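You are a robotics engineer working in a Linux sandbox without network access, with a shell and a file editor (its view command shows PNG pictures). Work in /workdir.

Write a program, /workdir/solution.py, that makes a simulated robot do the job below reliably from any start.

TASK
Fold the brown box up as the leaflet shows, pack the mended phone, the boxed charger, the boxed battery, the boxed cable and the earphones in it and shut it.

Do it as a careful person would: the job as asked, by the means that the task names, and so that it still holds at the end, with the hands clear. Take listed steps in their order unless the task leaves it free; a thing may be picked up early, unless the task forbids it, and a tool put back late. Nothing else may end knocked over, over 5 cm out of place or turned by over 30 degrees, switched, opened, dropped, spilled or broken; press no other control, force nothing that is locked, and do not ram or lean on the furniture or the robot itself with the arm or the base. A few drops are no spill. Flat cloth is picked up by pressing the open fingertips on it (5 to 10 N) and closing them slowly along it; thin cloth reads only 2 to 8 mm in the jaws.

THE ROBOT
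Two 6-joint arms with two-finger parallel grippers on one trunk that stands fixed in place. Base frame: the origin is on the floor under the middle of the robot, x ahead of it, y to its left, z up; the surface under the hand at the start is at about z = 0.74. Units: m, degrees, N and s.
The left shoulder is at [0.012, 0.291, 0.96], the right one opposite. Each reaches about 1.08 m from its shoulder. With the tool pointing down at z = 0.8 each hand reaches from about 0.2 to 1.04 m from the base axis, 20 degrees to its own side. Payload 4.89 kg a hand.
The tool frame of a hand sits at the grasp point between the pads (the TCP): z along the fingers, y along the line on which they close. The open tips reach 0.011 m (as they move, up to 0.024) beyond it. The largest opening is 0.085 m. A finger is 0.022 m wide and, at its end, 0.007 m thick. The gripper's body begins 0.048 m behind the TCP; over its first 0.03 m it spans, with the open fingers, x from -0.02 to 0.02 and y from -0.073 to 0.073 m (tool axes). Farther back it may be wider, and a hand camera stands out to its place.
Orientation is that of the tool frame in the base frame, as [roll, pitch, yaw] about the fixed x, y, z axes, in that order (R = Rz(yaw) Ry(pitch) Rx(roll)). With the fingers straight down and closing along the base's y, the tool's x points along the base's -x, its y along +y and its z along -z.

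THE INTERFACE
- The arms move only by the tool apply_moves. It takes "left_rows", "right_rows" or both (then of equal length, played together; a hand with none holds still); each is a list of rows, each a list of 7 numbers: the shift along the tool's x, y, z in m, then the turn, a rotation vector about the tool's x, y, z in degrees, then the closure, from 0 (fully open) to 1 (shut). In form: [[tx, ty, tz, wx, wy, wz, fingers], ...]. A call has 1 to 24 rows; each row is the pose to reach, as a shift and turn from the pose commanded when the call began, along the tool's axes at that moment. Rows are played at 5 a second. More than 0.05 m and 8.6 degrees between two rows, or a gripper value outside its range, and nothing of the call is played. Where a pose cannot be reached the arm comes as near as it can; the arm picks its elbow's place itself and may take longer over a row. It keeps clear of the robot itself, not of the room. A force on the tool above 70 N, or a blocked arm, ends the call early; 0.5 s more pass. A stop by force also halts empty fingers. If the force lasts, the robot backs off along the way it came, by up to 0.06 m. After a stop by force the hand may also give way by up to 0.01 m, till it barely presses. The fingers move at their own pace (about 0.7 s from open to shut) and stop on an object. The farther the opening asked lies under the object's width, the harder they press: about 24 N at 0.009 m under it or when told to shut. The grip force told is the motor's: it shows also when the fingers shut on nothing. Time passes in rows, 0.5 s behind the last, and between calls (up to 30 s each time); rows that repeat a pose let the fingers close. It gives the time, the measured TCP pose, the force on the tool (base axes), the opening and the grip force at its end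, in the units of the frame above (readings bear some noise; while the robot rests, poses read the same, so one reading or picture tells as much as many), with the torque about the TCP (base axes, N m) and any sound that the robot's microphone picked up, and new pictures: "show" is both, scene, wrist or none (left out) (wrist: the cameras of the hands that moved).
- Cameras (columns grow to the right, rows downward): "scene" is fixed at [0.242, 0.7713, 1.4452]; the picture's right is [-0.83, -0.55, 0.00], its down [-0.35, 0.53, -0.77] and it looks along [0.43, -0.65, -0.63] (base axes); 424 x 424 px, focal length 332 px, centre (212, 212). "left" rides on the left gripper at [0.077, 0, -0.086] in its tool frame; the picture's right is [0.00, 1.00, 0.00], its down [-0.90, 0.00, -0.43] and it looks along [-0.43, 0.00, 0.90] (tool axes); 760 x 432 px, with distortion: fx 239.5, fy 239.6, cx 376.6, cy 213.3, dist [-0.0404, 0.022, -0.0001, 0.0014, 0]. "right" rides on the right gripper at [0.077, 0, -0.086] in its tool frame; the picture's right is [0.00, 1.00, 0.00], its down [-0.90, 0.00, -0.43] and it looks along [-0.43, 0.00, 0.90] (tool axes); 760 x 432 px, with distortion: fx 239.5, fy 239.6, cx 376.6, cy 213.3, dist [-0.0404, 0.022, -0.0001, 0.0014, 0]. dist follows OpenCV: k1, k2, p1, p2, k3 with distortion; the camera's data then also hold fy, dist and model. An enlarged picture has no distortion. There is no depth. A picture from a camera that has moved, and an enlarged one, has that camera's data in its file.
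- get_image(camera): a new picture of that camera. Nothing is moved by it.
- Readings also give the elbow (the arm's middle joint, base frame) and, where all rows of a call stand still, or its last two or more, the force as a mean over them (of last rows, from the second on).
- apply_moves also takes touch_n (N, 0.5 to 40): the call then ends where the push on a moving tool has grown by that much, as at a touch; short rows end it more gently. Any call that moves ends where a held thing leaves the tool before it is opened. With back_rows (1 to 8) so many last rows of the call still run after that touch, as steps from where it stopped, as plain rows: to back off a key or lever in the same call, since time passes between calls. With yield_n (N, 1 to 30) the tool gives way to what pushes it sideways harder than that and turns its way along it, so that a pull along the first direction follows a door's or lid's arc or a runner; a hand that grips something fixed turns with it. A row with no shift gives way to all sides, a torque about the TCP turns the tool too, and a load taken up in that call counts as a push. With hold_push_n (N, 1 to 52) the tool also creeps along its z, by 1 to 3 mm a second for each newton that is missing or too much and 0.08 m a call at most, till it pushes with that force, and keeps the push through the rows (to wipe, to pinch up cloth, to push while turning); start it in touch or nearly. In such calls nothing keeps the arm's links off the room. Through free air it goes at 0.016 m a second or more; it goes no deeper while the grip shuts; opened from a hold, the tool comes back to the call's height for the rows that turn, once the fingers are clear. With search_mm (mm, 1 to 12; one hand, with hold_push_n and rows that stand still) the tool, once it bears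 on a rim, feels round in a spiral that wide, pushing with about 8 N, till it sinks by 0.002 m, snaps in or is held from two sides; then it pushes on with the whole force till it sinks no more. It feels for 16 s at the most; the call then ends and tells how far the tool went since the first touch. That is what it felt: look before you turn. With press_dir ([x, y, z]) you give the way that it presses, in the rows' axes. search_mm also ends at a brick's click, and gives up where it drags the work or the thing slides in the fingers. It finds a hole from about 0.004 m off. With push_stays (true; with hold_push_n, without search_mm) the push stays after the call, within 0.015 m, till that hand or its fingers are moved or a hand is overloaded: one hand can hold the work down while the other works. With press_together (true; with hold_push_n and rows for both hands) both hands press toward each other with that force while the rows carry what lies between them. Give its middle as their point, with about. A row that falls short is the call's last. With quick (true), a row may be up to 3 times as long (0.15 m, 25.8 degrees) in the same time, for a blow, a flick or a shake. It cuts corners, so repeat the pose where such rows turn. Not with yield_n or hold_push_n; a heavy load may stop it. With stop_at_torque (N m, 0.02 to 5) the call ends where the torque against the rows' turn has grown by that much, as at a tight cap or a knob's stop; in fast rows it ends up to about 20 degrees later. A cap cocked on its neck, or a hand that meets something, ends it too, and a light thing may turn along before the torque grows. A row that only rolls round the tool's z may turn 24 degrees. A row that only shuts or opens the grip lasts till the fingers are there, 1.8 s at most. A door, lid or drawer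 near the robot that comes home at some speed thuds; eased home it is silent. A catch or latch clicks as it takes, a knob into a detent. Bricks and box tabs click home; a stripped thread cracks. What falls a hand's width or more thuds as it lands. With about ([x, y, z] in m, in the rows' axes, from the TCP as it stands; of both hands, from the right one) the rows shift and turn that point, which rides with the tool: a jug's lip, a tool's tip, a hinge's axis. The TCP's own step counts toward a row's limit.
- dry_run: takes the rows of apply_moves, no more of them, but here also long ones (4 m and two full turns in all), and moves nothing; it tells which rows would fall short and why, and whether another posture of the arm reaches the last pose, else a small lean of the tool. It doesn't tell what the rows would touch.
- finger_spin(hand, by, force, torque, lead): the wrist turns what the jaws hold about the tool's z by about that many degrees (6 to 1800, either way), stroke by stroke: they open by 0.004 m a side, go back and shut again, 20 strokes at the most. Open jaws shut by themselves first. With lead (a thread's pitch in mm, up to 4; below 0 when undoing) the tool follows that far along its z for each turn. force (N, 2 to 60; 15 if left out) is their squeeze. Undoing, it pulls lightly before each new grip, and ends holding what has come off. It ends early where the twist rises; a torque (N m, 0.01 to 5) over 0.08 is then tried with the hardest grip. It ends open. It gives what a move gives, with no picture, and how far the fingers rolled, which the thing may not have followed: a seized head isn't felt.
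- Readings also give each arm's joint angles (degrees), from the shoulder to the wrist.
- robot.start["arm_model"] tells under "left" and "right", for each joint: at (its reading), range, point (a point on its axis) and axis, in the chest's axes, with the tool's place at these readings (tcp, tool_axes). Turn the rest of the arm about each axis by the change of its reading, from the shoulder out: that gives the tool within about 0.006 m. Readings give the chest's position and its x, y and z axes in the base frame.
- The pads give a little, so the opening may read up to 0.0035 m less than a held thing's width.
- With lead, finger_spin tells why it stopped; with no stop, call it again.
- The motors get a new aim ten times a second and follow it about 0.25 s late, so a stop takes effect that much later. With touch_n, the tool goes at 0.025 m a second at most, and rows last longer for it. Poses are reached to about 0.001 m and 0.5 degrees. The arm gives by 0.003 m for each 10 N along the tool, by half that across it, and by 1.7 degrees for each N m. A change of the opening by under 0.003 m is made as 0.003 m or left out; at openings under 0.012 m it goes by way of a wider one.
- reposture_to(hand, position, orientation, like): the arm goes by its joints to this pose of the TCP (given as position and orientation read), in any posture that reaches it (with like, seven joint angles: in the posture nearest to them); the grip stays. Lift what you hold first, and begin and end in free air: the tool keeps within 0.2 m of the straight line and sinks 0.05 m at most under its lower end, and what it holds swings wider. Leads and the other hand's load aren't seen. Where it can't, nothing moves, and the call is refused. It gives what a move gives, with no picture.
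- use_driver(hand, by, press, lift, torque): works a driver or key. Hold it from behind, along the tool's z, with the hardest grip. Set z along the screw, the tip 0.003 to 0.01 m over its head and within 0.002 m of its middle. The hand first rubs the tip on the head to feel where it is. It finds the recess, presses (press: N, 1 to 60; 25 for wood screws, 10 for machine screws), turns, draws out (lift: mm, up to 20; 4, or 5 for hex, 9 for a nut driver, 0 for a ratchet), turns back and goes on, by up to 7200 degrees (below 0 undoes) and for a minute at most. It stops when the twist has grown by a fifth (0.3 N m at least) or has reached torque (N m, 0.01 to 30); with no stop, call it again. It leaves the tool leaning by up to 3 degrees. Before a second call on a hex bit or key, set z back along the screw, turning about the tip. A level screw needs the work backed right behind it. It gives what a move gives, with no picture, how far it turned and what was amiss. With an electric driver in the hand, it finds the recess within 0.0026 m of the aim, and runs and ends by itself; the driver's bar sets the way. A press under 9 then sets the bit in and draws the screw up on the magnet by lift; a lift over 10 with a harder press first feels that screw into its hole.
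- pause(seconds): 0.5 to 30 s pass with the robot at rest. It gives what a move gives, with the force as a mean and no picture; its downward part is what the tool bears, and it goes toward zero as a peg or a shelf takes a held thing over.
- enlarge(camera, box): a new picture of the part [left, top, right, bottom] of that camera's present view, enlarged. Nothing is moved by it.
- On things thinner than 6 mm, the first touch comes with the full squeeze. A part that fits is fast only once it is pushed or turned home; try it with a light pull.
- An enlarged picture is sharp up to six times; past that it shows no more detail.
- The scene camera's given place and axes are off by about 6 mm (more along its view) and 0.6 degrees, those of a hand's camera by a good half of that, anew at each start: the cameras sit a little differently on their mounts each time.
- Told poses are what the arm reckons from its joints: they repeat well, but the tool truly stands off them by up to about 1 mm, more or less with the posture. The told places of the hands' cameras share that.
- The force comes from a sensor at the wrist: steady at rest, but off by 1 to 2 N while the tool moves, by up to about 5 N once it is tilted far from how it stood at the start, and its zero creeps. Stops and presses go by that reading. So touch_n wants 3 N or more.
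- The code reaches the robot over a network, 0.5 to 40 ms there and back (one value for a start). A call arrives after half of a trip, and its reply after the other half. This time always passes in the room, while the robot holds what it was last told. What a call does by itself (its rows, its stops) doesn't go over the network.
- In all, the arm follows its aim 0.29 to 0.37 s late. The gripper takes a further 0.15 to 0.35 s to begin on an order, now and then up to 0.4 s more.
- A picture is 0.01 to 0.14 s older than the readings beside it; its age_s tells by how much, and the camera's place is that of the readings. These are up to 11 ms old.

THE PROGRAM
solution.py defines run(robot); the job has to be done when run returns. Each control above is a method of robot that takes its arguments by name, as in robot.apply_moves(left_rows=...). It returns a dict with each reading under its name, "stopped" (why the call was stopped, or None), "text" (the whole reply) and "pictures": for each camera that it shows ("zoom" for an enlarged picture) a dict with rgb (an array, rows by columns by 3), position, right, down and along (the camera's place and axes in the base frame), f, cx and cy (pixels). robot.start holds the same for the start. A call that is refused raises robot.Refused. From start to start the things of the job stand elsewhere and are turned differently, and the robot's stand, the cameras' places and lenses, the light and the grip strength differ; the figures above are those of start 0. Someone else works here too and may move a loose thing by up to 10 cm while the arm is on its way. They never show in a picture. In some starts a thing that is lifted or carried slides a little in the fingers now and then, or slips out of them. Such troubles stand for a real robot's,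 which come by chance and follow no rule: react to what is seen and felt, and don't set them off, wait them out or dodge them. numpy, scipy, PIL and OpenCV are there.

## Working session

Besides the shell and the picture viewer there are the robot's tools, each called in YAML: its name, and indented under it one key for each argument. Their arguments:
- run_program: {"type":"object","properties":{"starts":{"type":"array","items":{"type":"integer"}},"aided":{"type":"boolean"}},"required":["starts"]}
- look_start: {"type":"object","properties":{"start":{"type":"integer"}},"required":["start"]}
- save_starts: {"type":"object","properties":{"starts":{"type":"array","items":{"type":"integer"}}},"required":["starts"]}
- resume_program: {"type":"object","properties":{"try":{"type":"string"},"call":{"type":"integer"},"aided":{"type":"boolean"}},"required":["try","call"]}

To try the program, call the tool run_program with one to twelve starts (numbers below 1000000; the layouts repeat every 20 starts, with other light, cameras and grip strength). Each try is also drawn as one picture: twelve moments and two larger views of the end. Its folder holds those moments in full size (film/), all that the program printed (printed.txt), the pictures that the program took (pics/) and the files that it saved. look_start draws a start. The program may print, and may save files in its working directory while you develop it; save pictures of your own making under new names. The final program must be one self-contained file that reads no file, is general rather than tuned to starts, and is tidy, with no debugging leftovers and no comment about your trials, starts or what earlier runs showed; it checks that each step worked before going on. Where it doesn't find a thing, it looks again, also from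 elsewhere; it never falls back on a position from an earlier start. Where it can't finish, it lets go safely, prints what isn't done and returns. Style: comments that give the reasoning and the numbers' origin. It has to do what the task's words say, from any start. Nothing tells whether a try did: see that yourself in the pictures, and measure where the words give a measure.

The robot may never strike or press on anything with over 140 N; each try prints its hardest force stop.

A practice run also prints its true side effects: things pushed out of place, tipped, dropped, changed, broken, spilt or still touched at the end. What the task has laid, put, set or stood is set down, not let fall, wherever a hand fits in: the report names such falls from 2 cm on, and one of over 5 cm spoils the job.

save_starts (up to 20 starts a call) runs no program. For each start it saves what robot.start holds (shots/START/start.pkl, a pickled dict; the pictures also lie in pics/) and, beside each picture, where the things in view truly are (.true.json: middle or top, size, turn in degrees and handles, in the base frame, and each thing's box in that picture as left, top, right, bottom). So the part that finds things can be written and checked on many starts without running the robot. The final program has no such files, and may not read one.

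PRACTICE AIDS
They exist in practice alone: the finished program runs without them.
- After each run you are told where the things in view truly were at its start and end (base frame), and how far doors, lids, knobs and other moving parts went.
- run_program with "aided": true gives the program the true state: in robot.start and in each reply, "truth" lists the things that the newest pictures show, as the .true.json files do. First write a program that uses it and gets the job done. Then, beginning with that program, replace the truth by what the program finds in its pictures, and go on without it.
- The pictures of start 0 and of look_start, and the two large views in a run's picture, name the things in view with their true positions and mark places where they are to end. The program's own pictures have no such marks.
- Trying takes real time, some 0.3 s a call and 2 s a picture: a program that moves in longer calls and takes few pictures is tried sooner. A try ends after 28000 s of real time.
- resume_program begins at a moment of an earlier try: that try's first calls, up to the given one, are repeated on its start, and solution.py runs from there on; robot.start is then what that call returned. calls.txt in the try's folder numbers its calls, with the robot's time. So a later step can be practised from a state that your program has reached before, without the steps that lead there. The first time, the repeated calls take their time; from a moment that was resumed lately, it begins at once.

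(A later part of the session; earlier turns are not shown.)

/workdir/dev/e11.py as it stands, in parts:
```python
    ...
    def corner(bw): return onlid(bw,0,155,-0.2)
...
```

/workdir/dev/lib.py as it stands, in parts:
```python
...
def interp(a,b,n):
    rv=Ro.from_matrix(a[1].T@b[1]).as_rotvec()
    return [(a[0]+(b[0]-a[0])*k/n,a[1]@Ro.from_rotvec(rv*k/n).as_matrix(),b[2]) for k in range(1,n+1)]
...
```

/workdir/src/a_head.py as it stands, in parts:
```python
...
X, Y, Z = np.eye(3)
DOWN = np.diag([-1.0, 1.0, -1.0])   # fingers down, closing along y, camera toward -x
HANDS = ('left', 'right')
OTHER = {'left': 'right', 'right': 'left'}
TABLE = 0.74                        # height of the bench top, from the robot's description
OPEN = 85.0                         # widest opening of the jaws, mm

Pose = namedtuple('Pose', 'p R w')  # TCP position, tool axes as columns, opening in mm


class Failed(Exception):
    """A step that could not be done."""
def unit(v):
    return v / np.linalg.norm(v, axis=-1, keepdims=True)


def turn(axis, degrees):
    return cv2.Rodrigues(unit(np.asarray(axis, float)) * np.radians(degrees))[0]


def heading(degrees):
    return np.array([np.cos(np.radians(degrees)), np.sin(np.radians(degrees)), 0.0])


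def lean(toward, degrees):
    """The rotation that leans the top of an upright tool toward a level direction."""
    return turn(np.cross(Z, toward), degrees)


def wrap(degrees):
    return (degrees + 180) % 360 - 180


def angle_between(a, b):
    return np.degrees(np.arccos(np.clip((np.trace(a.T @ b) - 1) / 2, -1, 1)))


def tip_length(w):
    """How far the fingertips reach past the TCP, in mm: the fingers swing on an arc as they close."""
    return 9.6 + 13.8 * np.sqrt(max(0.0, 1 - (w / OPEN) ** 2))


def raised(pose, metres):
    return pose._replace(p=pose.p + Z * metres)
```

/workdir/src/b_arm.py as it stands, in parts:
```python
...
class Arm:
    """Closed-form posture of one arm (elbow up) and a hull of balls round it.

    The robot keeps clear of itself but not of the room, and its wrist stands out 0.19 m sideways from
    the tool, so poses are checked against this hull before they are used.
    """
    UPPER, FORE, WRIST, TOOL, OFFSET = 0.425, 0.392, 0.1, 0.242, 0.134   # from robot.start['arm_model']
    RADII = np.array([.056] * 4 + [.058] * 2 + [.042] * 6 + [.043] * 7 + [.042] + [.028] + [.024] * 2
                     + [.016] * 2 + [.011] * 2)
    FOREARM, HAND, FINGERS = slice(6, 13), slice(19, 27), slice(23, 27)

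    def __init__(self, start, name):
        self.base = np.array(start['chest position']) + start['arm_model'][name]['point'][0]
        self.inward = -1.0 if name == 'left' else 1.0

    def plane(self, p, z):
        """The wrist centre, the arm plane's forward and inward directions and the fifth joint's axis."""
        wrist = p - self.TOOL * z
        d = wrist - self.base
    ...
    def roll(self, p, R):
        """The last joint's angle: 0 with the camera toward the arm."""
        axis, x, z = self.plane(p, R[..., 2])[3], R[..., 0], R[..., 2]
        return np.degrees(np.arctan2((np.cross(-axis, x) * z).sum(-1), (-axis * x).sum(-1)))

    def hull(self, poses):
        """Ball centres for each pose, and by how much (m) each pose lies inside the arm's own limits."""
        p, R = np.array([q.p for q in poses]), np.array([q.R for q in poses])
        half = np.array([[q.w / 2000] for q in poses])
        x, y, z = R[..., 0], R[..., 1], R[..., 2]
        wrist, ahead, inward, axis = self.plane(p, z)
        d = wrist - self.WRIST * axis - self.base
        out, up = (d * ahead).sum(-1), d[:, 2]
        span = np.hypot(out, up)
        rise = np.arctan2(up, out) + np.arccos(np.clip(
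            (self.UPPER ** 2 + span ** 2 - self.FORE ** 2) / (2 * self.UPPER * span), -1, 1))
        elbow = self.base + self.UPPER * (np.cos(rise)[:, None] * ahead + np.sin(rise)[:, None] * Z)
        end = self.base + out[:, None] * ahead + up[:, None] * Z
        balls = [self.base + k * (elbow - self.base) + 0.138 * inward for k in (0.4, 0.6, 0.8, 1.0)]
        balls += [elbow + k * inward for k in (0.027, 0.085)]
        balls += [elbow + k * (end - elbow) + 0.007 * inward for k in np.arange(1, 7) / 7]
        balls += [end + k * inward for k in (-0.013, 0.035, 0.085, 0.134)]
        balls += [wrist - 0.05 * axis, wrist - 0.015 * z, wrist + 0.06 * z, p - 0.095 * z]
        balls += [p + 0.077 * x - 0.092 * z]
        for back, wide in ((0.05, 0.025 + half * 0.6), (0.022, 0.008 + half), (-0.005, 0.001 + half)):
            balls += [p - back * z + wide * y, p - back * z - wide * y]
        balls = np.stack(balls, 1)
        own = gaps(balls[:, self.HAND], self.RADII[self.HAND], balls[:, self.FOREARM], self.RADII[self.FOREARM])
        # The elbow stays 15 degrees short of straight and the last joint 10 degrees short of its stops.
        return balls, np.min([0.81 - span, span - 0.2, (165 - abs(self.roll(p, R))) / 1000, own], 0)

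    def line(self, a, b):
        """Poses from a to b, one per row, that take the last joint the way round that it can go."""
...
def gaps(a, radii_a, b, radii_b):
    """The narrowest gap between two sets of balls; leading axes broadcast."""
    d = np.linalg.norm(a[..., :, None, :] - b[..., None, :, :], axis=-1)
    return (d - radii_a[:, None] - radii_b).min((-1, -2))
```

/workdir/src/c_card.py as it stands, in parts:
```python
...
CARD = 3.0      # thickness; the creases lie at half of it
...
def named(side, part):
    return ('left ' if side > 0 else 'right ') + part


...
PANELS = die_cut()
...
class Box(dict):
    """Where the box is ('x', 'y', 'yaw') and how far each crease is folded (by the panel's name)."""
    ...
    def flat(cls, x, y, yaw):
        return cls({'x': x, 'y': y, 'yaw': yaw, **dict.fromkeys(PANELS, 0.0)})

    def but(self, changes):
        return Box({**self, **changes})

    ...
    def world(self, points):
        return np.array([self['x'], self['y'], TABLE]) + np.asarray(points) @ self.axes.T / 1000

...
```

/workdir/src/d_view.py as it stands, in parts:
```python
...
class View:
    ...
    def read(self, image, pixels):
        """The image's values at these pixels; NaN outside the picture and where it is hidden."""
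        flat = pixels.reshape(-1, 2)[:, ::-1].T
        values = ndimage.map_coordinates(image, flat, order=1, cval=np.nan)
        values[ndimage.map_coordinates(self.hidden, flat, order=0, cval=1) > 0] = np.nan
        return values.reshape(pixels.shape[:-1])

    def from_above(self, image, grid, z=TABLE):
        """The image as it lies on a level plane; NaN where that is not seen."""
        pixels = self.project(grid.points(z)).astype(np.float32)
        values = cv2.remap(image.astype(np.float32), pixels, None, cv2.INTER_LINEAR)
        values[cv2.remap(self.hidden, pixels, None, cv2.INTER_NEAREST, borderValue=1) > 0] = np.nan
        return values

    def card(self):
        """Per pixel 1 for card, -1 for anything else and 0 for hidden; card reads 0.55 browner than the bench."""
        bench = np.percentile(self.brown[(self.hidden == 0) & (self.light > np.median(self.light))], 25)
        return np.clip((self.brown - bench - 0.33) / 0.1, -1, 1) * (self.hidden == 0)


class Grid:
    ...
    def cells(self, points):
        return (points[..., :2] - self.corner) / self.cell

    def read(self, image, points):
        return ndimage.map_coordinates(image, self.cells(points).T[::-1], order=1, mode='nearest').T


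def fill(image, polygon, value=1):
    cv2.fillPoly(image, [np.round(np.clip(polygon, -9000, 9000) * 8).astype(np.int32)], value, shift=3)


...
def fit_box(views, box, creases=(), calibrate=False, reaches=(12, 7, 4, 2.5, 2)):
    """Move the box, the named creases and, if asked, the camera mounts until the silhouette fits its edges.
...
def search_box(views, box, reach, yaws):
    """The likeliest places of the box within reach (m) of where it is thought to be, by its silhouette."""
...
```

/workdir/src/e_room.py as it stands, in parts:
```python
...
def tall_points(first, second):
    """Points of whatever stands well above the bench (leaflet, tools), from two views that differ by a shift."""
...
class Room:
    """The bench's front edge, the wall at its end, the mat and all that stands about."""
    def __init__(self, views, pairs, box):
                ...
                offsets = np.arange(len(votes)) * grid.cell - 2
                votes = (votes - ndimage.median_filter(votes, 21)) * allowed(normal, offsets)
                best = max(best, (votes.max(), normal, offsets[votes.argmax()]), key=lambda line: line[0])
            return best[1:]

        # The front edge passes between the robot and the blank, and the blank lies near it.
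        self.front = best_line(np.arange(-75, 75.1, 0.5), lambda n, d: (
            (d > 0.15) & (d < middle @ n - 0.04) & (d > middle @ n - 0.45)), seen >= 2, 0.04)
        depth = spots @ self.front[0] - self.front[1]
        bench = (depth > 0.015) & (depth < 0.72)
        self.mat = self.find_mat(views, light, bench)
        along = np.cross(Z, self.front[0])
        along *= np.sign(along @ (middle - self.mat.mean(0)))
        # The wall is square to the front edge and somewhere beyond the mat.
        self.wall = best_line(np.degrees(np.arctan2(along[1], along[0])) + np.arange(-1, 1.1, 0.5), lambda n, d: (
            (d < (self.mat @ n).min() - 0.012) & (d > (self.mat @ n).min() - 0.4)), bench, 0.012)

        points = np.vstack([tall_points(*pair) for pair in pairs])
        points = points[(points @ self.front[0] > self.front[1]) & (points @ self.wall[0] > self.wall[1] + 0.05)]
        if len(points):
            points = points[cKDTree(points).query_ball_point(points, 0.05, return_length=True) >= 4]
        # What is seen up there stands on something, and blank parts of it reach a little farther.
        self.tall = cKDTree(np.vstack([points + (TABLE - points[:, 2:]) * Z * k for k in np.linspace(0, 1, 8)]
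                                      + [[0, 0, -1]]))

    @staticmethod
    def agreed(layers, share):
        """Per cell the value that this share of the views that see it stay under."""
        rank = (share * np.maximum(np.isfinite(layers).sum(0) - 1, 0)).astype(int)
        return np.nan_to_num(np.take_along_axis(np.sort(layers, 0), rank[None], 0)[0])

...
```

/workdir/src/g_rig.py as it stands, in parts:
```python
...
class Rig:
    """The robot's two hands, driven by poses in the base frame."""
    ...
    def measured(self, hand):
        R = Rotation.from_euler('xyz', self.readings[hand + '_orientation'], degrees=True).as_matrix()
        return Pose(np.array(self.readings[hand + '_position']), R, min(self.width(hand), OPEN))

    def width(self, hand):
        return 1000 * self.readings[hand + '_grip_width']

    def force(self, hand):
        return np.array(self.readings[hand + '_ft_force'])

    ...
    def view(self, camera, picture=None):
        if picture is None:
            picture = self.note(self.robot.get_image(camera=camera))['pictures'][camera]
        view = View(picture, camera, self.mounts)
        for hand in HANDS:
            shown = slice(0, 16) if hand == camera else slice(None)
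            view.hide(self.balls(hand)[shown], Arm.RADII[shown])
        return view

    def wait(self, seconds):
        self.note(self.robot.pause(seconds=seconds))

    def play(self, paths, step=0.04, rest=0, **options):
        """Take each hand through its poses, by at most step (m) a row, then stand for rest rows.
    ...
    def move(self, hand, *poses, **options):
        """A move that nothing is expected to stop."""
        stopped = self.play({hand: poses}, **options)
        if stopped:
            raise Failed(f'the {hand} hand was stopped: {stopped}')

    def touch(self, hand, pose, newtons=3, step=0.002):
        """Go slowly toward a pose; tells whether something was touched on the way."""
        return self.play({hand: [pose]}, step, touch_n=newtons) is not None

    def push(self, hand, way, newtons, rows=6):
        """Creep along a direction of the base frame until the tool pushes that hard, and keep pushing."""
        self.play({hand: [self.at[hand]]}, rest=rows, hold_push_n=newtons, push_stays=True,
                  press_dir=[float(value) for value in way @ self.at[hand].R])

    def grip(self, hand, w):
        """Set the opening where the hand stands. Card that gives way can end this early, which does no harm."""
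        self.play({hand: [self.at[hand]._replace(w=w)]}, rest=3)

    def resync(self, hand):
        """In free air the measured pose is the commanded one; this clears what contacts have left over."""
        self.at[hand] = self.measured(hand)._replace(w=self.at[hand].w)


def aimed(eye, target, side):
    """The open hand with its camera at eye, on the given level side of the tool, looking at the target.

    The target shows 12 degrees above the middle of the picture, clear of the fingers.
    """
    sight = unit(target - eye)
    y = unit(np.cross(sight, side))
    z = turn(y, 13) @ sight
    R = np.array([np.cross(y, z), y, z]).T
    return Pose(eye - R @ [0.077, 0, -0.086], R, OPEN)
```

```bash
cd /workdir; python3 - <<'E'
s=open('src/b_arm.py').read()
s=s.replace("""    RADII = np.array([.056] * 4 + [.058] * 2 + [.042] * 6 + [.043] * 7 + [.042] + [.028] + [.024] * 2
                     + [.016] * 2 + [.011] * 2)
    FOREARM, HAND, FINGERS = slice(6, 13), slice(19, 27), slice(23, 27)
""","""    RADII = np.array([.056] * 4 + [.058] * 2 + [.042] * 6 + [.043] * 7 + [.042, .028]
                     + [.022] * 2 + [.017] * 2 + [.010] * 2 + [.009] * 2)
    LINKS, FOREARM, HAND, ALL_BUT_TIPS = slice(0, 16), slice(6, 13), slice(19, None), slice(0, -4)
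""")
s=s.replace("""        for back, wide in ((0.05, 0.025 + half * 0.6), (0.022, 0.008 + half), (-0.005, 0.001 + half)):
            balls += [p - back * z + wide * y, p - back * z - wide * y]
""","""        tip = p + z * [[tip_length(q.w) / 1000] for q in poses]
        for back, wide in ((0.088, 0.028 + half / 2), (0.058, 0.016 + half), (0.03, 0.004 + half), (0.009, 0.002 + half)):
            balls += [tip - back * z + wide * y, tip - back * z - wide * y]
""")
open('src/b_arm.py','w').write(s)

s=open('src/a_head.py').read()
s=s.replace('''def wrap(degrees):''','''def upright(jaws):
    """The tool's axes with the fingers straight down, closing along a level direction."""
    return np.array([np.cross(Z, jaws), jaws, -Z]).T


def wrap(degrees):''')
s=s.replace("DOWN = np.diag([-1.0, 1.0, -1.0])   # fingers down, closing along y, camera toward -x\n","")
open('src/a_head.py','w').write(s)

s=open('src/g_rig.py').read()
s=s.replace("slice(0, 16) if hand == camera","Arm.LINKS if hand == camera")
s=s.replace('''    def grip(self, hand, w):
        """Set the opening where the hand stands. Card that gives way can end this early, which does no harm."""
        self.play({hand: [self.at[hand]._replace(w=w)]}, rest=3)
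''','''    def squeeze(self, hand, pose, **options):
        """A move with card between the jaws. Card that gives way reads as lost, so such a stop is gone past."""
        for _ in range(4):
            stopped = self.play({hand: [pose]}, **options)
            if not stopped:
                return
            if 'held thing' not in stopped:
                raise Failed(f'the {hand} hand was stopped: {stopped}')

    def grip(self, hand, w):
        self.squeeze(hand, self.at[hand]._replace(w=w), rest=3)
''')
open('src/g_rig.py','w').write(s)

s=open('src/e_room.py').read()
s=s.replace("""        points = np.vstack([tall_points(*pair) for pair in pairs])
""","""        # Flat clutter: the mat, and whatever else is as brown as the blank (the tools' leather tray).
        brown = self.agreed(np.array([view.from_above(view.card(), grid) for view in views]), 0.25) > 0.5
        clutter = cv2.morphologyEx((brown & bench).astype(np.uint8), cv2.MORPH_OPEN, np.ones((7, 7), np.uint8))
        clutter[np.linalg.norm(spots - box.world([68, 0, 0]), axis=-1) < 0.4] = 0
        fill(clutter, grid.cells(self.mat))
        self.free = (ndimage.distance_transform_edt(1 - clutter) - ndimage.distance_transform_edt(clutter)) * grid.cell

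        points = np.vstack([tall_points(*pair) for pair in pairs] + [np.zeros((0, 3))])
""")
s=s.replace("""        # What is seen up there stands on something, and blank parts of it reach a little farther.
        self.tall = cKDTree(np.vstack([points + (TABLE - points[:, 2:]) * Z * k for k in np.linspace(0, 1, 8)]
                                      + [[0, 0, -1]]))
""","""        # What is seen up there stands on something, and may go on above the picture: the leaflet is 0.4 m high.
        tops = np.where(points[:, 2] > TABLE + 0.15, TABLE + 0.4, points[:, 2] + 0.02)
        self.tall = cKDTree([[x, y, z] for (x, y, _), top in zip(points, tops) for z in np.arange(TABLE, top, 0.03)]
                            + [[0, 0, -1]])

    def depth(self, points):
        \"\"\"How far points lie in from the bench's front edge.\"\"\"
        return points @ self.front[0] - self.front[1]

    def upright_gap(self, points):
        \"\"\"The way to the wall or to anything tall. The wall is found to 1 cm; a sheet's margins bear no marks.\"\"\"
        tall = self.tall.query(points, distance_upper_bound=0.2)[0]
        return np.minimum(points @ self.wall[0] - self.wall[1] - 0.012, np.minimum(tall, 0.2) - 0.03)

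    def clutter_gap(self, points):
        \"\"\"The way to the flat clutter, taken to be 3 cm high all over for the things that lie on it.\"\"\"
        beside, above = self.grid.read(self.free, points), points[..., 2] - TABLE - 0.03
        return np.where(above > 0, np.hypot(np.maximum(beside, 0), above), beside)

    def gap(self, balls, clutter=True):
        \"\"\"For each pose's hull the narrowest gap to the room.\"\"\"
        gap = self.upright_gap(balls)
        if clutter:
            gap = np.minimum(gap, self.clutter_gap(balls))
        bench = (balls[..., 2] - TABLE - Arm.RADII)[..., Arm.ALL_BUT_TIPS]
        return np.minimum((gap - Arm.RADII).min(-1), bench.min(-1))

    def box_gap(self, box):
        \"\"\"By how much the box lies clear of everything, with the base wholly on the bench.\"\"\"
        rim = box.rim()[::2]
        base = box.world([[u, v, 0] for u in (-83, 83) for v in (-113, 113)])
        return min(self.upright_gap(rim).min(), self.grid.read(self.free, rim).min(), self.depth(base).min() - 0.01)
""")
s=s.replace("        depth = spots @ self.front[0] - self.front[1]\n","        depth = self.depth(spots)\n")
s=s.replace("points = points[(points @ self.front[0] > self.front[1]) &","points = points[(self.depth(points) > 0) &")
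open('src/e_room.py','w').write(s)
E
cat > src/h_steps.py <<'E'
# ---------------------------------------------------------------------------------------------- the leaflet's steps
#
# The creases spring back to about 0.6 of the angle that they were held at for some seconds, so every panel is
# bent well past its place. The blank weighs little and slides at a newton or two, so while one hand works, the
# other pins it to the bench with a fingertip.

IN_TRAY = [(u, v) for u in (-35, 0, 35) for v in (-70, -40, 40, 70)]
ON_LID = [(u, v) for u in (160, 200, 235) for v in (-70, -40, 40, 70)]


class Step:
    """One move of the leaflet, laid out in the box's frame so that either hand can make it."""
    spots = IN_TRAY        # where the other hand may pin the box
    focus = (0, 0, 0)      # over which point the result is looked at
    variants = ()          # ways to hold the tool for it
    result = {}            # the crease angles to expect afterwards

    def keys(self, box, variant):
        """Poses that span the room that the working hand needs; the first is where it begins."""
        raise NotImplementedError

    def supported(self, box, room):
        return True

    def do(self, job, hand, variant):
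        raise NotImplementedError

    def done(self, box):
        raise NotImplementedError


class Fold(Step):
    """Raise a flat panel by its cut edge and bend it over.

    No finger gets under card that lies on the bench. The rubber pad of an open finger is pressed against the
    edge instead, and lifts it by friction. That crease keeps about 13 degrees, enough for the pad to come in
    again lower down and push the panel over from behind.
    """

    def __init__(self, panel, length, places, preload, peak, seconds, rest, least, spots, also=()):
        self.name, self.panel, self.length = panel, panel, length
        self.preload, self.peak, self.seconds, self.least, self.spots = preload, peak, seconds, least, spots
        self.out = PANELS[panel].out
        self.variants = [(np.array([*place, 0.0]), lean(self.out, 3) @ upright(flip * self.out))
                         for place in places for flip in (1, -1)]
        self.focus = (200, 0, 0) if spots is ON_LID else (0, 0, 0)
        self.result = {panel: rest, **dict(also)}
        self.high = 0.62 * length   # the pad's tip stays this low, so that the panel's edge stays on the pad

    def pad(self, box, variant, d, z):
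        """The outer finger's pad tip, d mm out from the crease and z mm over the bench."""
        crease, R = variant
        return box.pose(crease + self.out * d + Z * z, R, OPEN, pad=self.out)

    def finish(self):
        """Where the pad goes on from upright, and its way back, as (d, z)."""
        L = self.length
        if self.peak > 150:
            return [(-0.44 * L, self.high), (-0.73 * L, 0.86 * self.high), (-0.78 * L, 0.2 * L)], [
                (-0.67 * L, 0.67 * L), (28, 0.7 * L), (28, 75)]
        a = np.radians(self.peak)
        return [((self.high - 1.5) / np.tan(a) + 1.5 / np.sin(a), self.high)], [(28, 0.7 * L), (28, 75)]

    def keys(self, box, variant):
        L, (over, back) = self.length, self.finish()
        return [self.pad(box, variant, d, z)
                for d, z in [(L + 9, 75), (L + 9, 1), (L / 3, self.high), over[-1], back[0]]]

    def supported(self, box, room):
        """The finger needs the bench under it where it comes down beside the edge."""
        return room.depth(box.world(self.variants[0][0] + self.out * (self.length + 10))) > 0.015

    def lift(self, job, hand, variant):
        rig, box, L = job.rig, job.box, self.length
        out = box.axes @ self.out
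        rig.move(hand, self.pad(box, variant, L + 6, 12))
        if not rig.touch(hand, self.pad(box, variant, L + 6, -6)):
            raise Failed(f'found no bench beside the {self.panel}')
        free = rig.force(hand)
        for rows in (11, 5, 5):
            rig.push(hand, -out, self.preload, rows)
            if (rig.force(hand) - free) @ out > 0.75 * self.preload:
                break
        if abs((rig.measured(hand).p - self.pad(box, variant, L, 0).p) @ out) > 0.008:
            raise Failed(f'the edge of the {self.panel} was not where it was seen')
        # The pad follows the edge's own circle about the crease, which keeps the preload.
        start = rig.at[hand]
        arc = [start._replace(p=start.p + (Z * (L * np.sin(a) + 1.5 * (1 - np.cos(a)))
                                           - out * (L * (1 - np.cos(a)) + 1.5 * np.sin(a))) / 1000)
               for a in np.radians(np.linspace(0, 35, 19)[1:])]
        rig.move(hand, *arc)
        rig.move(hand, self.pad(box, variant, L + 9, 0.55 * L), step=0.01)
        rig.resync(hand)

    def bend(self, job, hand, variant):
        rig, box, L = job.rig, job.box, self.length
        angle, shift = box[self.panel], 0.0
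        if angle < 8:
            self.lift(job, hand, variant)
            angle = 13.0
        low = max(4.5, min(L * np.sin(np.radians(angle)) - 14, self.high - 8))
        rig.move(hand, self.pad(box, variant, L + 9, low))
        if angle < 25:
            # A panel this flat is stiff against a level push, so a touch tells just where its edge is.
            if not rig.touch(hand, self.pad(box, variant, L - 10, low)):
                raise Failed(f'the {self.panel} did not come up')
            edge = self.pad(box, variant, L * np.cos(np.radians(angle)) + 0.4, low)
            shift = 1000 * (rig.measured(hand).p - edge.p) @ box.axes @ self.out
            shift = np.clip(shift, -3, 3)
        way = []
        for a in np.radians(np.arange(min(angle, 80), 81, 6)):
            z = low + L * (np.sin(a) - np.sin(np.radians(angle))) - 3 * np.sin(a)
            way.append((L * np.cos(a) + 1.5 * np.sin(a) - 1.5, np.clip(z, low, self.high)))
        over, back = self.finish()
        rig.move(hand, *[self.pad(box, variant, d + shift, z) for d, z in way + over], step=0.008, rest=1)
        rig.wait(self.seconds)
        rig.move(hand, *[self.pad(box, variant, d + shift, z) for d, z in back], step=0.012)

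    do = bend

    def done(self, box):
        return box[self.panel] >= self.least


class Ears(Step):
    """Sweep a side's two ears in with a shut fingertip, then set the side upright again."""

    def __init__(self, side):
        self.name, self.side = named(side, 'ears'), side
        self.ears = {named(side, 'front ear'): -1, named(side, 'back ear'): 1}
        self.variants = [upright(jaws) for jaws in (X, -X, Y, -Y)]
        self.result = {**dict.fromkeys(self.ears, 85.0), named(side, 'side'): 92.0}

    def behind(self, box, R, end, angle, z):
        """The fingertip (22 by 14 mm) against the back of an ear; near its crease at last, to fit in the corner."""
        a = np.radians(angle)
        along = np.array([end * np.cos(a), -self.side * np.sin(a), 0])
        back = np.array([end * np.sin(a), self.side * np.cos(a), 0])
        return box.pose([end * 78.2, self.side * 111.5, z] + along * np.interp(angle, [30, 110], [44, 28])
                        + back * (1.5 + 11 * abs(back @ R[:, 0]) + 7 * abs(back @ R[:, 1])), R)

    def keys(self, box, R):
        return [self.behind(box, R, end, angle, z) for end in (-1, 1)
                for angle, z in ((-60, 70), (-60, 8), (30, 8), (148, 8))]

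    def do(self, job, hand, R):
        rig, box = job.rig, job.box
        for ear, end in self.ears.items():
            if box[ear] < 75:
                first = max(min(box[ear], 40) - 24, -70)
                rig.move(hand, self.behind(box, R, end, first, 70), self.behind(box, R, end, first, 52))
                if rig.touch(hand, self.behind(box, R, end, first, 8), 5, 0.005):
                    raise Failed(f'the finger came down on the {ear}')
                rig.play({hand: [self.behind(box, R, end, angle, 8) for angle in np.linspace(first, 148, 17)[1:]]},
                         rest=2, touch_n=10)
                rig.wait(6)
                rig.move(hand, *[self.behind(box, R, end, angle, 8) for angle in np.linspace(148, 60, 6)[1:]],
                         self.behind(box, R, end, 60, 70))
        # The ears' lower edges stop the side on the base just past upright.
        thick = 11 * abs(R[1, 0]) + 7 * abs(R[1, 1])
        above, beside, against = (box.pose([0, self.side * (v + thick), z], R) for v, z in ((129, 70), (129, 25), (108, 25)))
        rig.move(hand, above, beside)
        rig.touch(hand, against)
        rig.move(hand, beside, above)

    def done(self, box):
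        return all(box[ear] >= 70 for ear in self.ears) and box[named(self.side, 'side')] > 83


class FrontWall(Fold):
    """Raise the front wall, roll its top and inner wall over the ears, and press the tabs into their slots."""

    def __init__(self):
        super().__init__('front wall', 96, [(-81.5, v) for v in (0, -20, 20)], 9, 170, 5, 90.0, 83, IN_TRAY)
        self.high = 82
        self.result = {'front wall': 90.0, 'wall top': 90.0, 'inner wall': 90.0,
                       **{named(s, part): 90.0 for s in (1, -1) for part in ('side', 'front ear')}}

    def finish(self):
        """The wall stops upright against the sides; going on over it creases the wall top."""
        return ([(-8, 85), (-16, 85), (-22, 82), (-28, 76), (-32, 68), (-36, 58), (-36, 48)],
                [(-30, 100), (70, 105)])

    def inner(self, box, variant, u, z, w=30.0):
        """The tip of the pad that is farther into the tray."""
        crease, R = variant
        return box.pose([u, crease[1], z], lean(X, 3) @ R, w, pad=X)

    def keys(self, box, variant):
        return super().keys(box, variant) + [self.inner(box, variant, -135, 105), self.inner(box, variant, -54, 15)]

    def do(self, job, hand, variant):
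        rig = job.rig
        if job.box['wall top'] < 25:
            self.bend(job, hand, variant)
        box = job.box
        # Let go, the wall leans out with its upper part upright. The back of the inner finger pushes that over
        # and down, and the outer finger comes down outside the wall.
        rig.move(hand, self.inner(box, variant, -135, 105), self.inner(box, variant, -135, 72), rest=2)
        rig.move(hand, *[self.inner(box, variant, u, z) for u, z in ((-75, 72), (-58, 66))], step=0.006)
        rig.move(hand, *[self.inner(box, variant, -54, z) for z in (55, 15)], step=0.003, rest=1)
        # Closing the jaws on the two walls (10 mm together) brings the tabs over their slots.
        for w in (22, 16, 12, 10):
            rig.squeeze(hand, self.inner(box, variant, w - 84, 15, w), step=0.002, rest=3)
        rig.squeeze(hand, self.inner(box, variant, -58, 15, 40), rest=3)
        rig.move(hand, self.inner(box, variant, -58, 80, 40))
        crease, R = variant
        over = box.pose([-78, crease[1], 62], lean(X, 3) @ R)
        rig.move(hand, raised(over, 0.015), over, rest=2)
        rig.sounds = ''
        if not rig.touch(hand, raised(over, -0.02), 5, 0.003):
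            raise Failed('the wall top was not under the finger')
        rig.push(hand, -Z, 23, 9)
        rig.move(hand, raised(over, 0.02))

    def done(self, box):
        return box['front wall'] > 83 and box['wall top'] + box['inner wall'] > 160


def on_lid(back_wall, lid, along, inward):
    """A point `along` mm out from the lid's crease and `inward` mm off its middle plane, at these crease angles."""
    a = np.radians([back_wall, back_wall + lid, back_wall + lid + 90])
    return [81.5, 0, CARD / 2] + np.array([np.cos(a), 0 * a, np.sin(a)]) @ [45.3, along, inward]


class BackWall(Step):
    """Stand the back wall up, by a wing. It sinks back half way, which leaves the tray open for packing."""
    name, focus = 'back wall', (30, 0, 0)
    variants = [(side, flip) for side in (-1, 1) for flip in (1, -1)]
    result = {'back wall': 42.0}

    def pinch(self, box, variant, angle, w, back=0, lid=3):
        """The jaws on the wing; the tool pitches with the lid but lags it, to keep the hand high over the tray."""
        side, flip = variant
        slope = np.clip(90 - box[named(side, 'wing')], -10, 28)
        R = turn(Y, -angle - lid) @ lean(side * Y, slope) @ turn(Y, 5 + 20 * angle / 90) @ upright(flip * Y)
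        a = np.radians(slope)
        point = on_lid(angle, lid, 70, 34 * np.cos(a)) + side * Y * (107 + 34 * np.sin(a)) - R[:, 2] * back
        return Pose(box.world(point), box.axes @ R, w)

    def keys(self, box, variant):
        first = box['back wall']
        return [self.pinch(box, variant, *key)
                for key in ((first, 32, 70, 0), (first, 32, 0, 0), (45, 0), (87, 0), (48, 32, 70, 0))]

    def do(self, job, hand, variant):
        rig, box, first = job.rig, job.box, job.box['back wall']
        rig.move(hand, self.pinch(box, variant, first, 32, 40, 0))
        if rig.touch(hand, self.pinch(box, variant, first, 32, 0, 0), 5, 0.005):
            raise Failed('the fingers met the wing on their way round it')
        rig.grip(hand, 0)
        if rig.width(hand) < 0.8:
            raise Failed('the fingers missed the wing')
        # The lid leads by 3 degrees, so that it is the back wall's crease that gives and not the lid's.
        rig.move(hand, *[self.pinch(box, variant, angle, 0) for angle in np.linspace(first, 87, 16)[1:]])
        rig.wait(7)
        rig.move(hand, *[self.pinch(box, variant, angle, 0, lid=0) for angle in np.linspace(87, 48, 8)[1:]])
        rig.grip(hand, 32)
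        rig.move(hand, self.pinch(box, variant, 48, 32, 70, 0))

    def done(self, box):
        return box['back wall'] > 30


class Shut(Step):
    """Both hands press the wings in and carry the lid over by them; then a fingertip presses it home.

    The box has no catch. The wings, which were bent only so far that they still spring outward, hold the lid
    down by rubbing on the sides; for that very reason both have to be held in until they are inside.
    """
    name, spots, focus = 'lid', None, (0, 0, 0)
    variants = [(side, one, two) for side in (1, -1) for one in (1, -1) for two in (1, -1)]
    result = {'back wall': 90.0, 'lid': 90.5,
              **{named(s, part): angle for s in (1, -1) for part, angle in (('wing', 88.0), ('back ear', 90.0))}}

    @staticmethod
    def both(box, variant, back_wall, lid, v, up=0):
        """The rear corner of each hand's outer pad on its wing, v mm from the box's middle, hands leaning out."""
        side, *flips = variant
        return {hand: box.pose(on_lid(back_wall, lid, 118, 14) + [-11, s * v, up],
                               lean(s * Y, 40) @ upright(flip * Y), OPEN, pad=s * Y)
                for hand, s, flip in zip(HANDS, (side, -side), flips)}

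    def keys(self, box, variant):
        first = box['back wall'], box['lid']
        return [self.both(box, variant, *key) for key in (
            (*first, 145, 80), (*first, 145), (*first, 104), (90, 0, 104), (90, 70, 104), (90, 70, 150, 60))]

    def carry(self, job, variant):
        rig, box = job.rig, job.box
        first = box['back wall'], box['lid']

        def go(keys, step, **options):
            poses = [self.both(box, variant, *key) for key in keys]
            stopped = rig.play({hand: [pair[hand] for pair in poses] for hand in HANDS}, step, **options)
            if stopped:
                raise Failed(f'the lid could not be carried over: {stopped}')

        go([(*first, 145, 30)], 0.04)
        go([(*first, 145)], 0.005, touch_n=5)
        go([(*first, 104)], 0.005, rest=1)
        if box['back wall'] < 85:
            go([(angle, 0, 104) for angle in np.linspace(first[0], 90, 8)[1:]], 0.01)
        go([(90, angle, 104) for angle in np.linspace(max(first[1], 0), 70, 17)[1:]], 0.01, rest=2)
        go([(90, 70, 125)], 0.005, rest=1)
        go([(90, 70, 150, 60)], 0.04)

    @staticmethod
    def press(box, R, lid):
        return box.pose(on_lid(90, lid, 125, -CARD / 2), R)

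    def done(self, box):
        return box['lid'] > 87 and box['back wall'] > 85


def leaflet():
    """The steps up to packing, stage by stage; within a stage the order is free.

    Edge preloads are about the least at which the pad does not slip: more for a shorter lever.
    """
    sides = [Fold(named(s, 'side'), 45, [(u, s * 111.5) for u in (0, -35, 35)], 12, 170, 7, 94.0, 86, IN_TRAY,
                  also={named(s, 'front ear'): -39.0, named(s, 'back ear'): -39.0}) for s in (-1, 1)]
    wings = [Fold(named(s, 'wing'), 35, [(u, s * 107) for u in (212, 192, 232)], 14, 112, 7, 58.0, 48, ON_LID)
             for s in (-1, 1)]
    # The flap must rest 7 degrees past square, or it lands on the front wall instead of passing inside it.
    flap = Fold('flap', 36.7, [(280.3, v) for v in (0, -25, 25, -55, 55)], 16, 170, 14, 101.0, 98.5, ON_LID)
    return [sides, [Ears(1), Ears(-1)], [FrontWall()], wings + [flap], [BackWall()]]


E
cat > src/i_plan.py <<'E'
# ---------------------------------------------------------------------------------------------- planning

Plan = namedtuple('Plan', 'score hand variant pin')   # pin: the other hand's spot and tool axes in the box's frame
ENOUGH = 0.03   # gaps wider than this are all equally good, m

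PIN_AXES = [(slope, lean(heading(way), slope) @ upright(heading(way + spin)))
            for slope in (25, 38, 50) for way in range(0, 360, 45) for spin in (90, -90, 0, 180)]


def pinning(box, pin, z=CARD + 4):
    (u, v), R = pin
    return box.pose([u, v, z], R)


class Planner:
    """Chooses hands, tool attitudes, routes and places for the box that keep clear of everything."""

    def __init__(self, arms, room):
        self.arms, self.room, self.pins = arms, room, {}

    def check(self, hand, poses, clutter=True):
        """The hulls, and each pose's margin to the arm's limits and the room; below zero is of no use."""
        balls, margin = self.arms[hand].hull(poses)
        return balls, np.minimum(margin, self.room.gap(balls, clutter))

    def follow(self, hand, poses, clutter=True):
        """The same for poses to be gone through without letting go: one margin for all."""
        balls, margin = self.check(hand, poses, clutter)
        rolls = self.arms[hand].roll(np.array([q.p for q in poses]), np.array([q.R for q in poses]))
        return balls, margin.min() if len(poses) < 2 or abs(np.diff(rolls)).max() < 170 else -1.0

    @staticmethod
    def card_gap(balls, *boxes):
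        """Each pose's gap between the hand and the panels that stand up."""
        rim = np.vstack([box.rim() for box in boxes])
        standing = cKDTree(np.vstack([rim[rim[:, 2] > TABLE + 0.012], [0, 0, -1]]))
        return (standing.query(balls[..., Arm.HAND, :])[0] - Arm.RADII[Arm.HAND]).min(-1) - CARD / 2000

    def pin_choices(self, step, box):
        """The pinning poses that clear the box's own walls, most upright first. They hold wherever the box is."""
        key = (step.name, tuple(round(box[name] / 20) for name in PANELS))
        if key not in self.pins:
            pins = [(slope, (spot, R)) for slope, R in PIN_AXES for spot in step.spots]
            balls = self.arms['left'].hull([pinning(box, pin) for _, pin in pins])[0]
            gap = self.card_gap(balls, box, box.but(step.result))
            self.pins[key] = [(slope, pin) for (slope, pin), fits in zip(pins, gap > 0.006) if fits]
        return self.pins[key]

    def plan(self, step, box, pinned=None, first=False):
        """The best way to make a step, or None. pinned is the hand and the pin that are in place already."""
        if not step.supported(box, self.room):
            return None
        if step.spots is None:
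            return self.plan_both(step, box)
        options = []
        for hand, (rank, variant) in itertools.product(HANDS, enumerate(step.variants)):
            balls, margin = self.follow(hand, step.keys(box, variant))
            if margin > 0:
                options.append((min(margin, ENOUGH) - 0.001 * rank, hand, variant, balls))
        options.sort(key=lambda option: -option[0])
        best, usable = None, {}
        for score, hand, variant, balls in options:
            other = OTHER[hand]
            if best and score + 0.008 * bool(pinned and pinned[0] == other) <= best.score:
                continue
            if other not in usable:
                choices = list(self.pin_choices(step, box))
                if pinned and pinned[0] == other and pinned[1][0] in step.spots:
                    choices.append((-5, pinned[1]))
                hulls, margins = self.check(other, [pinning(box, pin) for _, pin in choices])
                above = self.check(other, [pinning(box, pin, 75) for _, pin in choices])[1]
                fits = np.flatnonzero(np.minimum(margins, above) > 0)
                usable[other] = [choices[k] for k in fits], hulls[fits], np.minimum(margins, above)[fits]
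            choices, hulls, margins = usable[other]
            if not choices:
                continue
            apart = np.full(len(choices), np.inf)
            for radius in np.unique(Arm.RADII.round(2)):
                alike = Arm.RADII.round(2) == radius
                near = cKDTree(balls[:, alike].reshape(-1, 3)).query(hulls[:, 6:], distance_upper_bound=0.16)[0]
                apart = np.minimum(apart, (near - Arm.RADII[6:]).min(1) - Arm.RADII[alike].max())
            margins = np.minimum(margins, apart - 0.004)
            scores = np.minimum(margins, score) - 0.00025 * (np.array([slope for slope, _ in choices]) - 25)
            k = np.argmax(np.where(margins > 0, scores + 0.01 * np.minimum(margins, 0.06), -1))
            if margins[k] > 0 and (best is None or scores[k] > best.score):
                best = Plan(scores[k], hand, variant, choices[k][1])
                if first and best.score > 0.008:
                    break
        return best

    def plan_both(self, step, box):
        best = None
        for rank, variant in enumerate(step.variants):
            keys = step.keys(box, variant)
            (left, one), (right, two) = (self.follow(hand, [key[hand] for key in keys]) for hand in HANDS)
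            margin = min(one, two, gaps(left, Arm.RADII, right, Arm.RADII).min(), ENOUGH)
            if margin > 0 and (best is None or margin - 0.001 * rank > best.score):
                best = Plan(margin - 0.001 * rank, None, variant, None)
        return best

    def route(self, hand, a, b, others, box, clutter=True):
        """Poses from a to b that keep clear of the room, the other arm and the box, or None."""
        arm = self.arms[hand]

        def margins(poses):
            balls, margin = self.check(hand, poses, clutter)
            return np.min([margin, gaps(balls, Arm.RADII, others, Arm.RADII), self.card_gap(balls, box)], 0)

        needed = min(0.012, *(margins([a, b]) - 0.004))
        rest = self.rest(hand, box)
        for vias in ([], [rest]):
            for height in (0, TABLE + 0.14, TABLE + 0.2, TABLE + 0.27):
                stops = [a] + [raised(q, height - q.p[2]) if q.p[2] < height else q for q in [a, *vias, b]] + [b]
                path = [pose for one, two in zip(stops, stops[1:]) if one is not two for pose in arm.line(one, two)]
                if margins(path).min() >= needed:
                    return path
        return None

    def rest(self, hand, box):
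        """Where a hand waits: high, drawn in and away from the box."""
        arm = self.arms[hand]
        poses = [Pose(arm.base + 0.4 * heading(way) + Z * 0.08, upright(heading(way + 90)), OPEN)
                 for way in range(-40, 41, 10)]
        away = np.array([np.linalg.norm((q.p - box.world([40, 0, 0]))[:2]) for q in poses])
        return poses[np.argmax(np.minimum(away, 0.4) + 10 * np.minimum(self.check(hand, poses)[1], ENOUGH)
                               - 0.002 * abs(np.arange(-4, 5) - 2 * arm.inward))]

    def viewpoints(self, hand, at, others, target, points, height):
        """Camera poses over the target, those that show most of the points with the least travel first."""
        home = unit((self.arms[hand].base - target) * [1, 1, 0])
        asides = [home * k for k in (0, 0.06, 0.13, 0.22, 0.32)] + [np.cross(Z, home) * k for k in (-0.07, 0.07)]
        options = [(aside, aimed(target + aside + Z * height, target, heading(way)))
                   for aside in asides for way in range(0, 360, 30)]
        balls, margins = self.check(hand, [pose for _, pose in options])
        margins = np.minimum(margins, gaps(balls, Arm.RADII, others, Arm.RADII))
        scored = []
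        for (aside, pose), margin in zip(options, margins):
            if margin > 0.01:
                eye = pose.p + pose.R @ CAMERA
                rays = unit(points - eye)
                x, y, z = (rays @ pose.R @ CAMERA_AXES).T
                # The picture's limits and the open fingers in it, as slopes off the camera's axis.
                shown = (abs(x) < 1.4 * z) & (y > -0.83 * z) & (y < np.where(abs(x) < 0.3 * z, 0.55, 0.12) * z)
                ahead = rays @ (others - eye).T
                beside = np.sum((others - eye) ** 2, 1) - ahead ** 2
                shown &= ~((beside < Arm.RADII ** 2) & (ahead > 0)).any(1)
                scored.append((shown.mean() - 2 * np.linalg.norm(aside) - angle_between(at.R, pose.R) / 1000, pose))
        return [pose for _, pose in sorted(scored, key=lambda entry: -entry[0])]

    def places(self, box, steps):
        """Places for the box at which all these steps can be made, nearest first, each with a way to get there."""
        middle = box.world([68, 0, 0])
        shifts = np.arange(-0.24, 0.241, 0.02)
        tries = sorted(itertools.product(shifts, shifts, range(-120, 121, 10)),
                       key=lambda t: np.hypot(t[0], t[1]) + abs(t[2]) * 0.002)
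        states, state = [], box
        for step in steps:
            states.append(state)
            state = state.but(step.result)
        order = list(range(len(steps)))
        for dx, dy, spin in tries:
            centre = middle + [dx, dy, 0] - 0.068 * heading(box['yaw'] + spin)
            place = {'x': centre[0], 'y': centre[1], 'yaw': box['yaw'] + spin}
            if self.room.depth(centre) < 0.11 or self.room.box_gap(box.but(place)) < 0.015:
                continue
            for k in order:
                if not self.workable(steps[k], states[k].but(place), quick=True):
                    order.insert(0, order.pop(order.index(k)))   # what failed here is likely to fail next door
                    break
            else:
                for k in order:
                    if not self.workable(steps[k], states[k].but(place)):
                        order.insert(0, order.pop(order.index(k)))
                        break
                else:
                    yield box.but(place)

    def workable(self, step, box, quick=False):
        """Whether a step can be made with 8 mm to spare; the quick test leaves the pinning hand out."""
        if quick and step.spots is not None:
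            return step.supported(box, self.room) and any(
                self.follow(hand, step.keys(box, variant))[1] > 0.01 for hand in HANDS for variant in step.variants)
        plan = self.plan(step, box, first=True)
        return plan is not None and plan.score > 0.008

    def slide(self, box, goal):
        """A hand and its poses to slide the box to the goal by a side that stands up, or None."""
        floor = min(0.008, self.room.box_gap(box) - 0.004)

        def between(a, b):
            start, end = a.world([68, 0, 0]), b.world([68, 0, 0])
            count = 2 + int(np.linalg.norm(end - start) / 0.015 + abs(b['yaw'] - a['yaw']) / 4)
            for k in np.linspace(0, 1, count)[1:]:
                yaw = a['yaw'] + k * (b['yaw'] - a['yaw'])
                x, y, _ = start + k * (end - start) - 0.068 * heading(yaw)
                yield a.but({'x': x, 'y': y, 'yaw': yaw})

        half = box.but({key: (box[key] + goal[key]) / 2 for key in ('x', 'y', 'yaw')})
        detours = [half.but({'x': half['x'] + far * h[0], 'y': half['y'] + far * h[1]})
                   for far in (0.05, 0.1) for h in map(heading, range(0, 360, 45))]
        for stops in [[box, goal]] + [[box, via, goal] for via in detours]:
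            way = [box] + [place for a, b in zip(stops, stops[1:]) for place in between(a, b)]
            if min(map(self.room.box_gap, way)) < floor:
                continue
            best = None
            for hand, side, flip, slope in itertools.product(HANDS, (1, -1), (1, -1), (0, 25, -25)):
                if box[named(side, 'side')] > 75:
                    R = lean(X, slope) @ upright(flip * Y)
                    poses = [place.pose([0, side * 111.5, 22], R) for place in way]
                    margin = self.follow(hand, [raised(poses[0], 0.06), *poses, raised(poses[-1], 0.06)])[1]
                    score = min(margin, ENOUGH) - abs(slope) / 3000
                    if margin > 0.003 and (best is None or score > best[0]):
                        best = (score, hand, poses)
            if best:
                return best[1:]
        return None


E
python3 - <<'E'
s=open('/workdir/src/g_rig.py').read()
s=s.replace("return Pose(eye - R @ [0.077, 0, -0.086], R, OPEN)","return Pose(eye - R @ CAMERA, R, OPEN)")
open('/workdir/src/g_rig.py','w').write(s)
s=open('/workdir/src/a_head.py').read()
s=s.replace("""
Pose = namedtuple(""","""CAMERA = np.array([0.077, 0, -0.086])   # a hand camera's place, and its right, down and along, in the tool's frame
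CAMERA_AXES = np.array([[0, 1, 0], [-0.903, 0, -0.43], [-0.43, 0, 0.903]]).T

Pose = namedtuple(""")
open('/workdir/src/a_head.py','w').write(s)
s=open('/workdir/src/b_arm.py').read()
s=s.replace("balls += [p + 0.077 * x - 0.092 * z]","balls += [p + R @ CAMERA - 0.006 * z]").replace("x, y, z = R[..., 0], R[..., 1], R[..., 2]\n        wrist, ahead","y, z = R[..., 1], R[..., 2]\n        wrist, ahead")
open('/workdir/src/b_arm.py','w').write(s)
E
cat > dev/t6.py <<'E'
exec(open('/workdir/dev/core.py').read())
ims=[];rooms={}
for s in range(20):
    S=start(s); m={c:np.zeros(6) for c in('left','right','scene')}
    class Rb: start=S
    rig=Rig(Rb); V=[rig.view(c,S['pictures'][c]) for c in ('left','right','scene')]
    b,q=max((fit_box(V,g) for g in search_box(V,Box.flat(0.6,0,0),0.6,range(0,360,5))),key=lambda f:f[1])
    b,q=fit_box(V,b,calibrate=True)
    R=Room(V,[],b); print(s,round(q,2),R.front[0][:2],round(R.front[1],3),R.wall[0][:2],round(R.wall[1],3),R.mat.mean(0)[:2],round((R.mat@R.wall[0]).min()-R.wall[1],3))
    g=R.grid; im=np.dstack([R.agreed(np.array([v.from_above(v.rgb[...,k],g) for v in V]),0.5) for k in range(3)]).astype('u1')
    for n,d in (R.front,R.wall): im[abs(R.spots@n-d)<0.002]=(255,0,0)
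    im[abs(R.free)<0.005]=(0,255,0)
    ims.append(im.transpose(1,0,2)[::-1,::-1][90:390,50:450])
Image.fromarray(np.vstack([np.hstack(ims[i:i+4]) for i in range(0,20,4)])).save('pics/t.png')
E
python3 dev/t6.py
```

```text
0 0.95 [1. 0.] 0.392 [0.0087 1.    ] -0.576 [ 0.6698 -0.3019] 0.147
1 0.93 [0.7133 0.7009] 0.536 [-0.7071  0.7071] -0.828 [0.9204 0.092 ] 0.069
2 0.98 [1.     0.0087] 0.432 [0. 1.] -0.616 [ 0.7083 -0.3702] 0.114
3 0.91 [1. 0.] 0.336 [0. 1.] -0.612 [ 0.6093 -0.3852] 0.051
4 0.98 [ 1.     -0.0087] 0.34 [0.0262 0.9997] -0.644 [ 0.5611 -0.4245] 0.079
5 0.91 [1. 0.] 0.44 [0.0175 0.9998] -0.596 [ 0.6415 -0.3953] 0.057
6 0.98 [1. 0.] 0.288 [0. 1.] -0.68 [ 0.562  -0.4957] 0.021
7 0.87 [0.7009 0.7133] 0.528 [-0.7009  0.7133] -0.748 [0.9104 0.1307] 0.027
8 0.85 [0.7071 0.7071] 0.188 [ 0.6947 -0.7193] -2.0 [0.305  0.1357] 1.975
9 0.97 [1. 0.] 0.336 [0. 1.] -0.7 [ 0.605  -0.4776] 0.051
10 0.98 [1. 0.] 0.392 [0.0087 1.    ] -0.656 [ 0.7136 -0.4567] 0.029
11 0.97 [1. 0.] 0.44 [0. 1.] -0.636 [ 0.6806 -0.4267] 0.063
12 0.88 [1. 0.] 0.432 [-0.0175  0.9998] -0.624 [ 0.6076 -0.3671] 0.101
13 0.99 [ 0.9998 -0.0175] 0.436 [0.0349 0.9994] -0.564 [ 0.7702 -0.3969] 0.08
14 0.85 [1.     0.0087] 0.332 [0. 1.] -0.648 [ 0.5922 -0.4416] 0.031
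15 0.91 [1. 0.] 0.388 [-0.0175  0.9998] -0.596 [ 0.7053 -0.378 ] 0.03
16 0.99 [1. 0.] 0.488 [0.0175 0.9998] -0.56 [ 0.7789 -0.3159] 0.113
17 0.93 [1. 0.] 0.388 [-0.0175  0.9998] -0.616 [ 0.6847 -0.3396] 0.096
18 0.88 [1. 0.] 0.488 [0.0175 0.9998] -0.592 [ 0.6902 -0.3589] 0.112
19 0.99 [ 0.9969 -0.0785] 0.448 [0.061  0.9981] -0.552 [ 0.5478 -0.3325] 0.114
```

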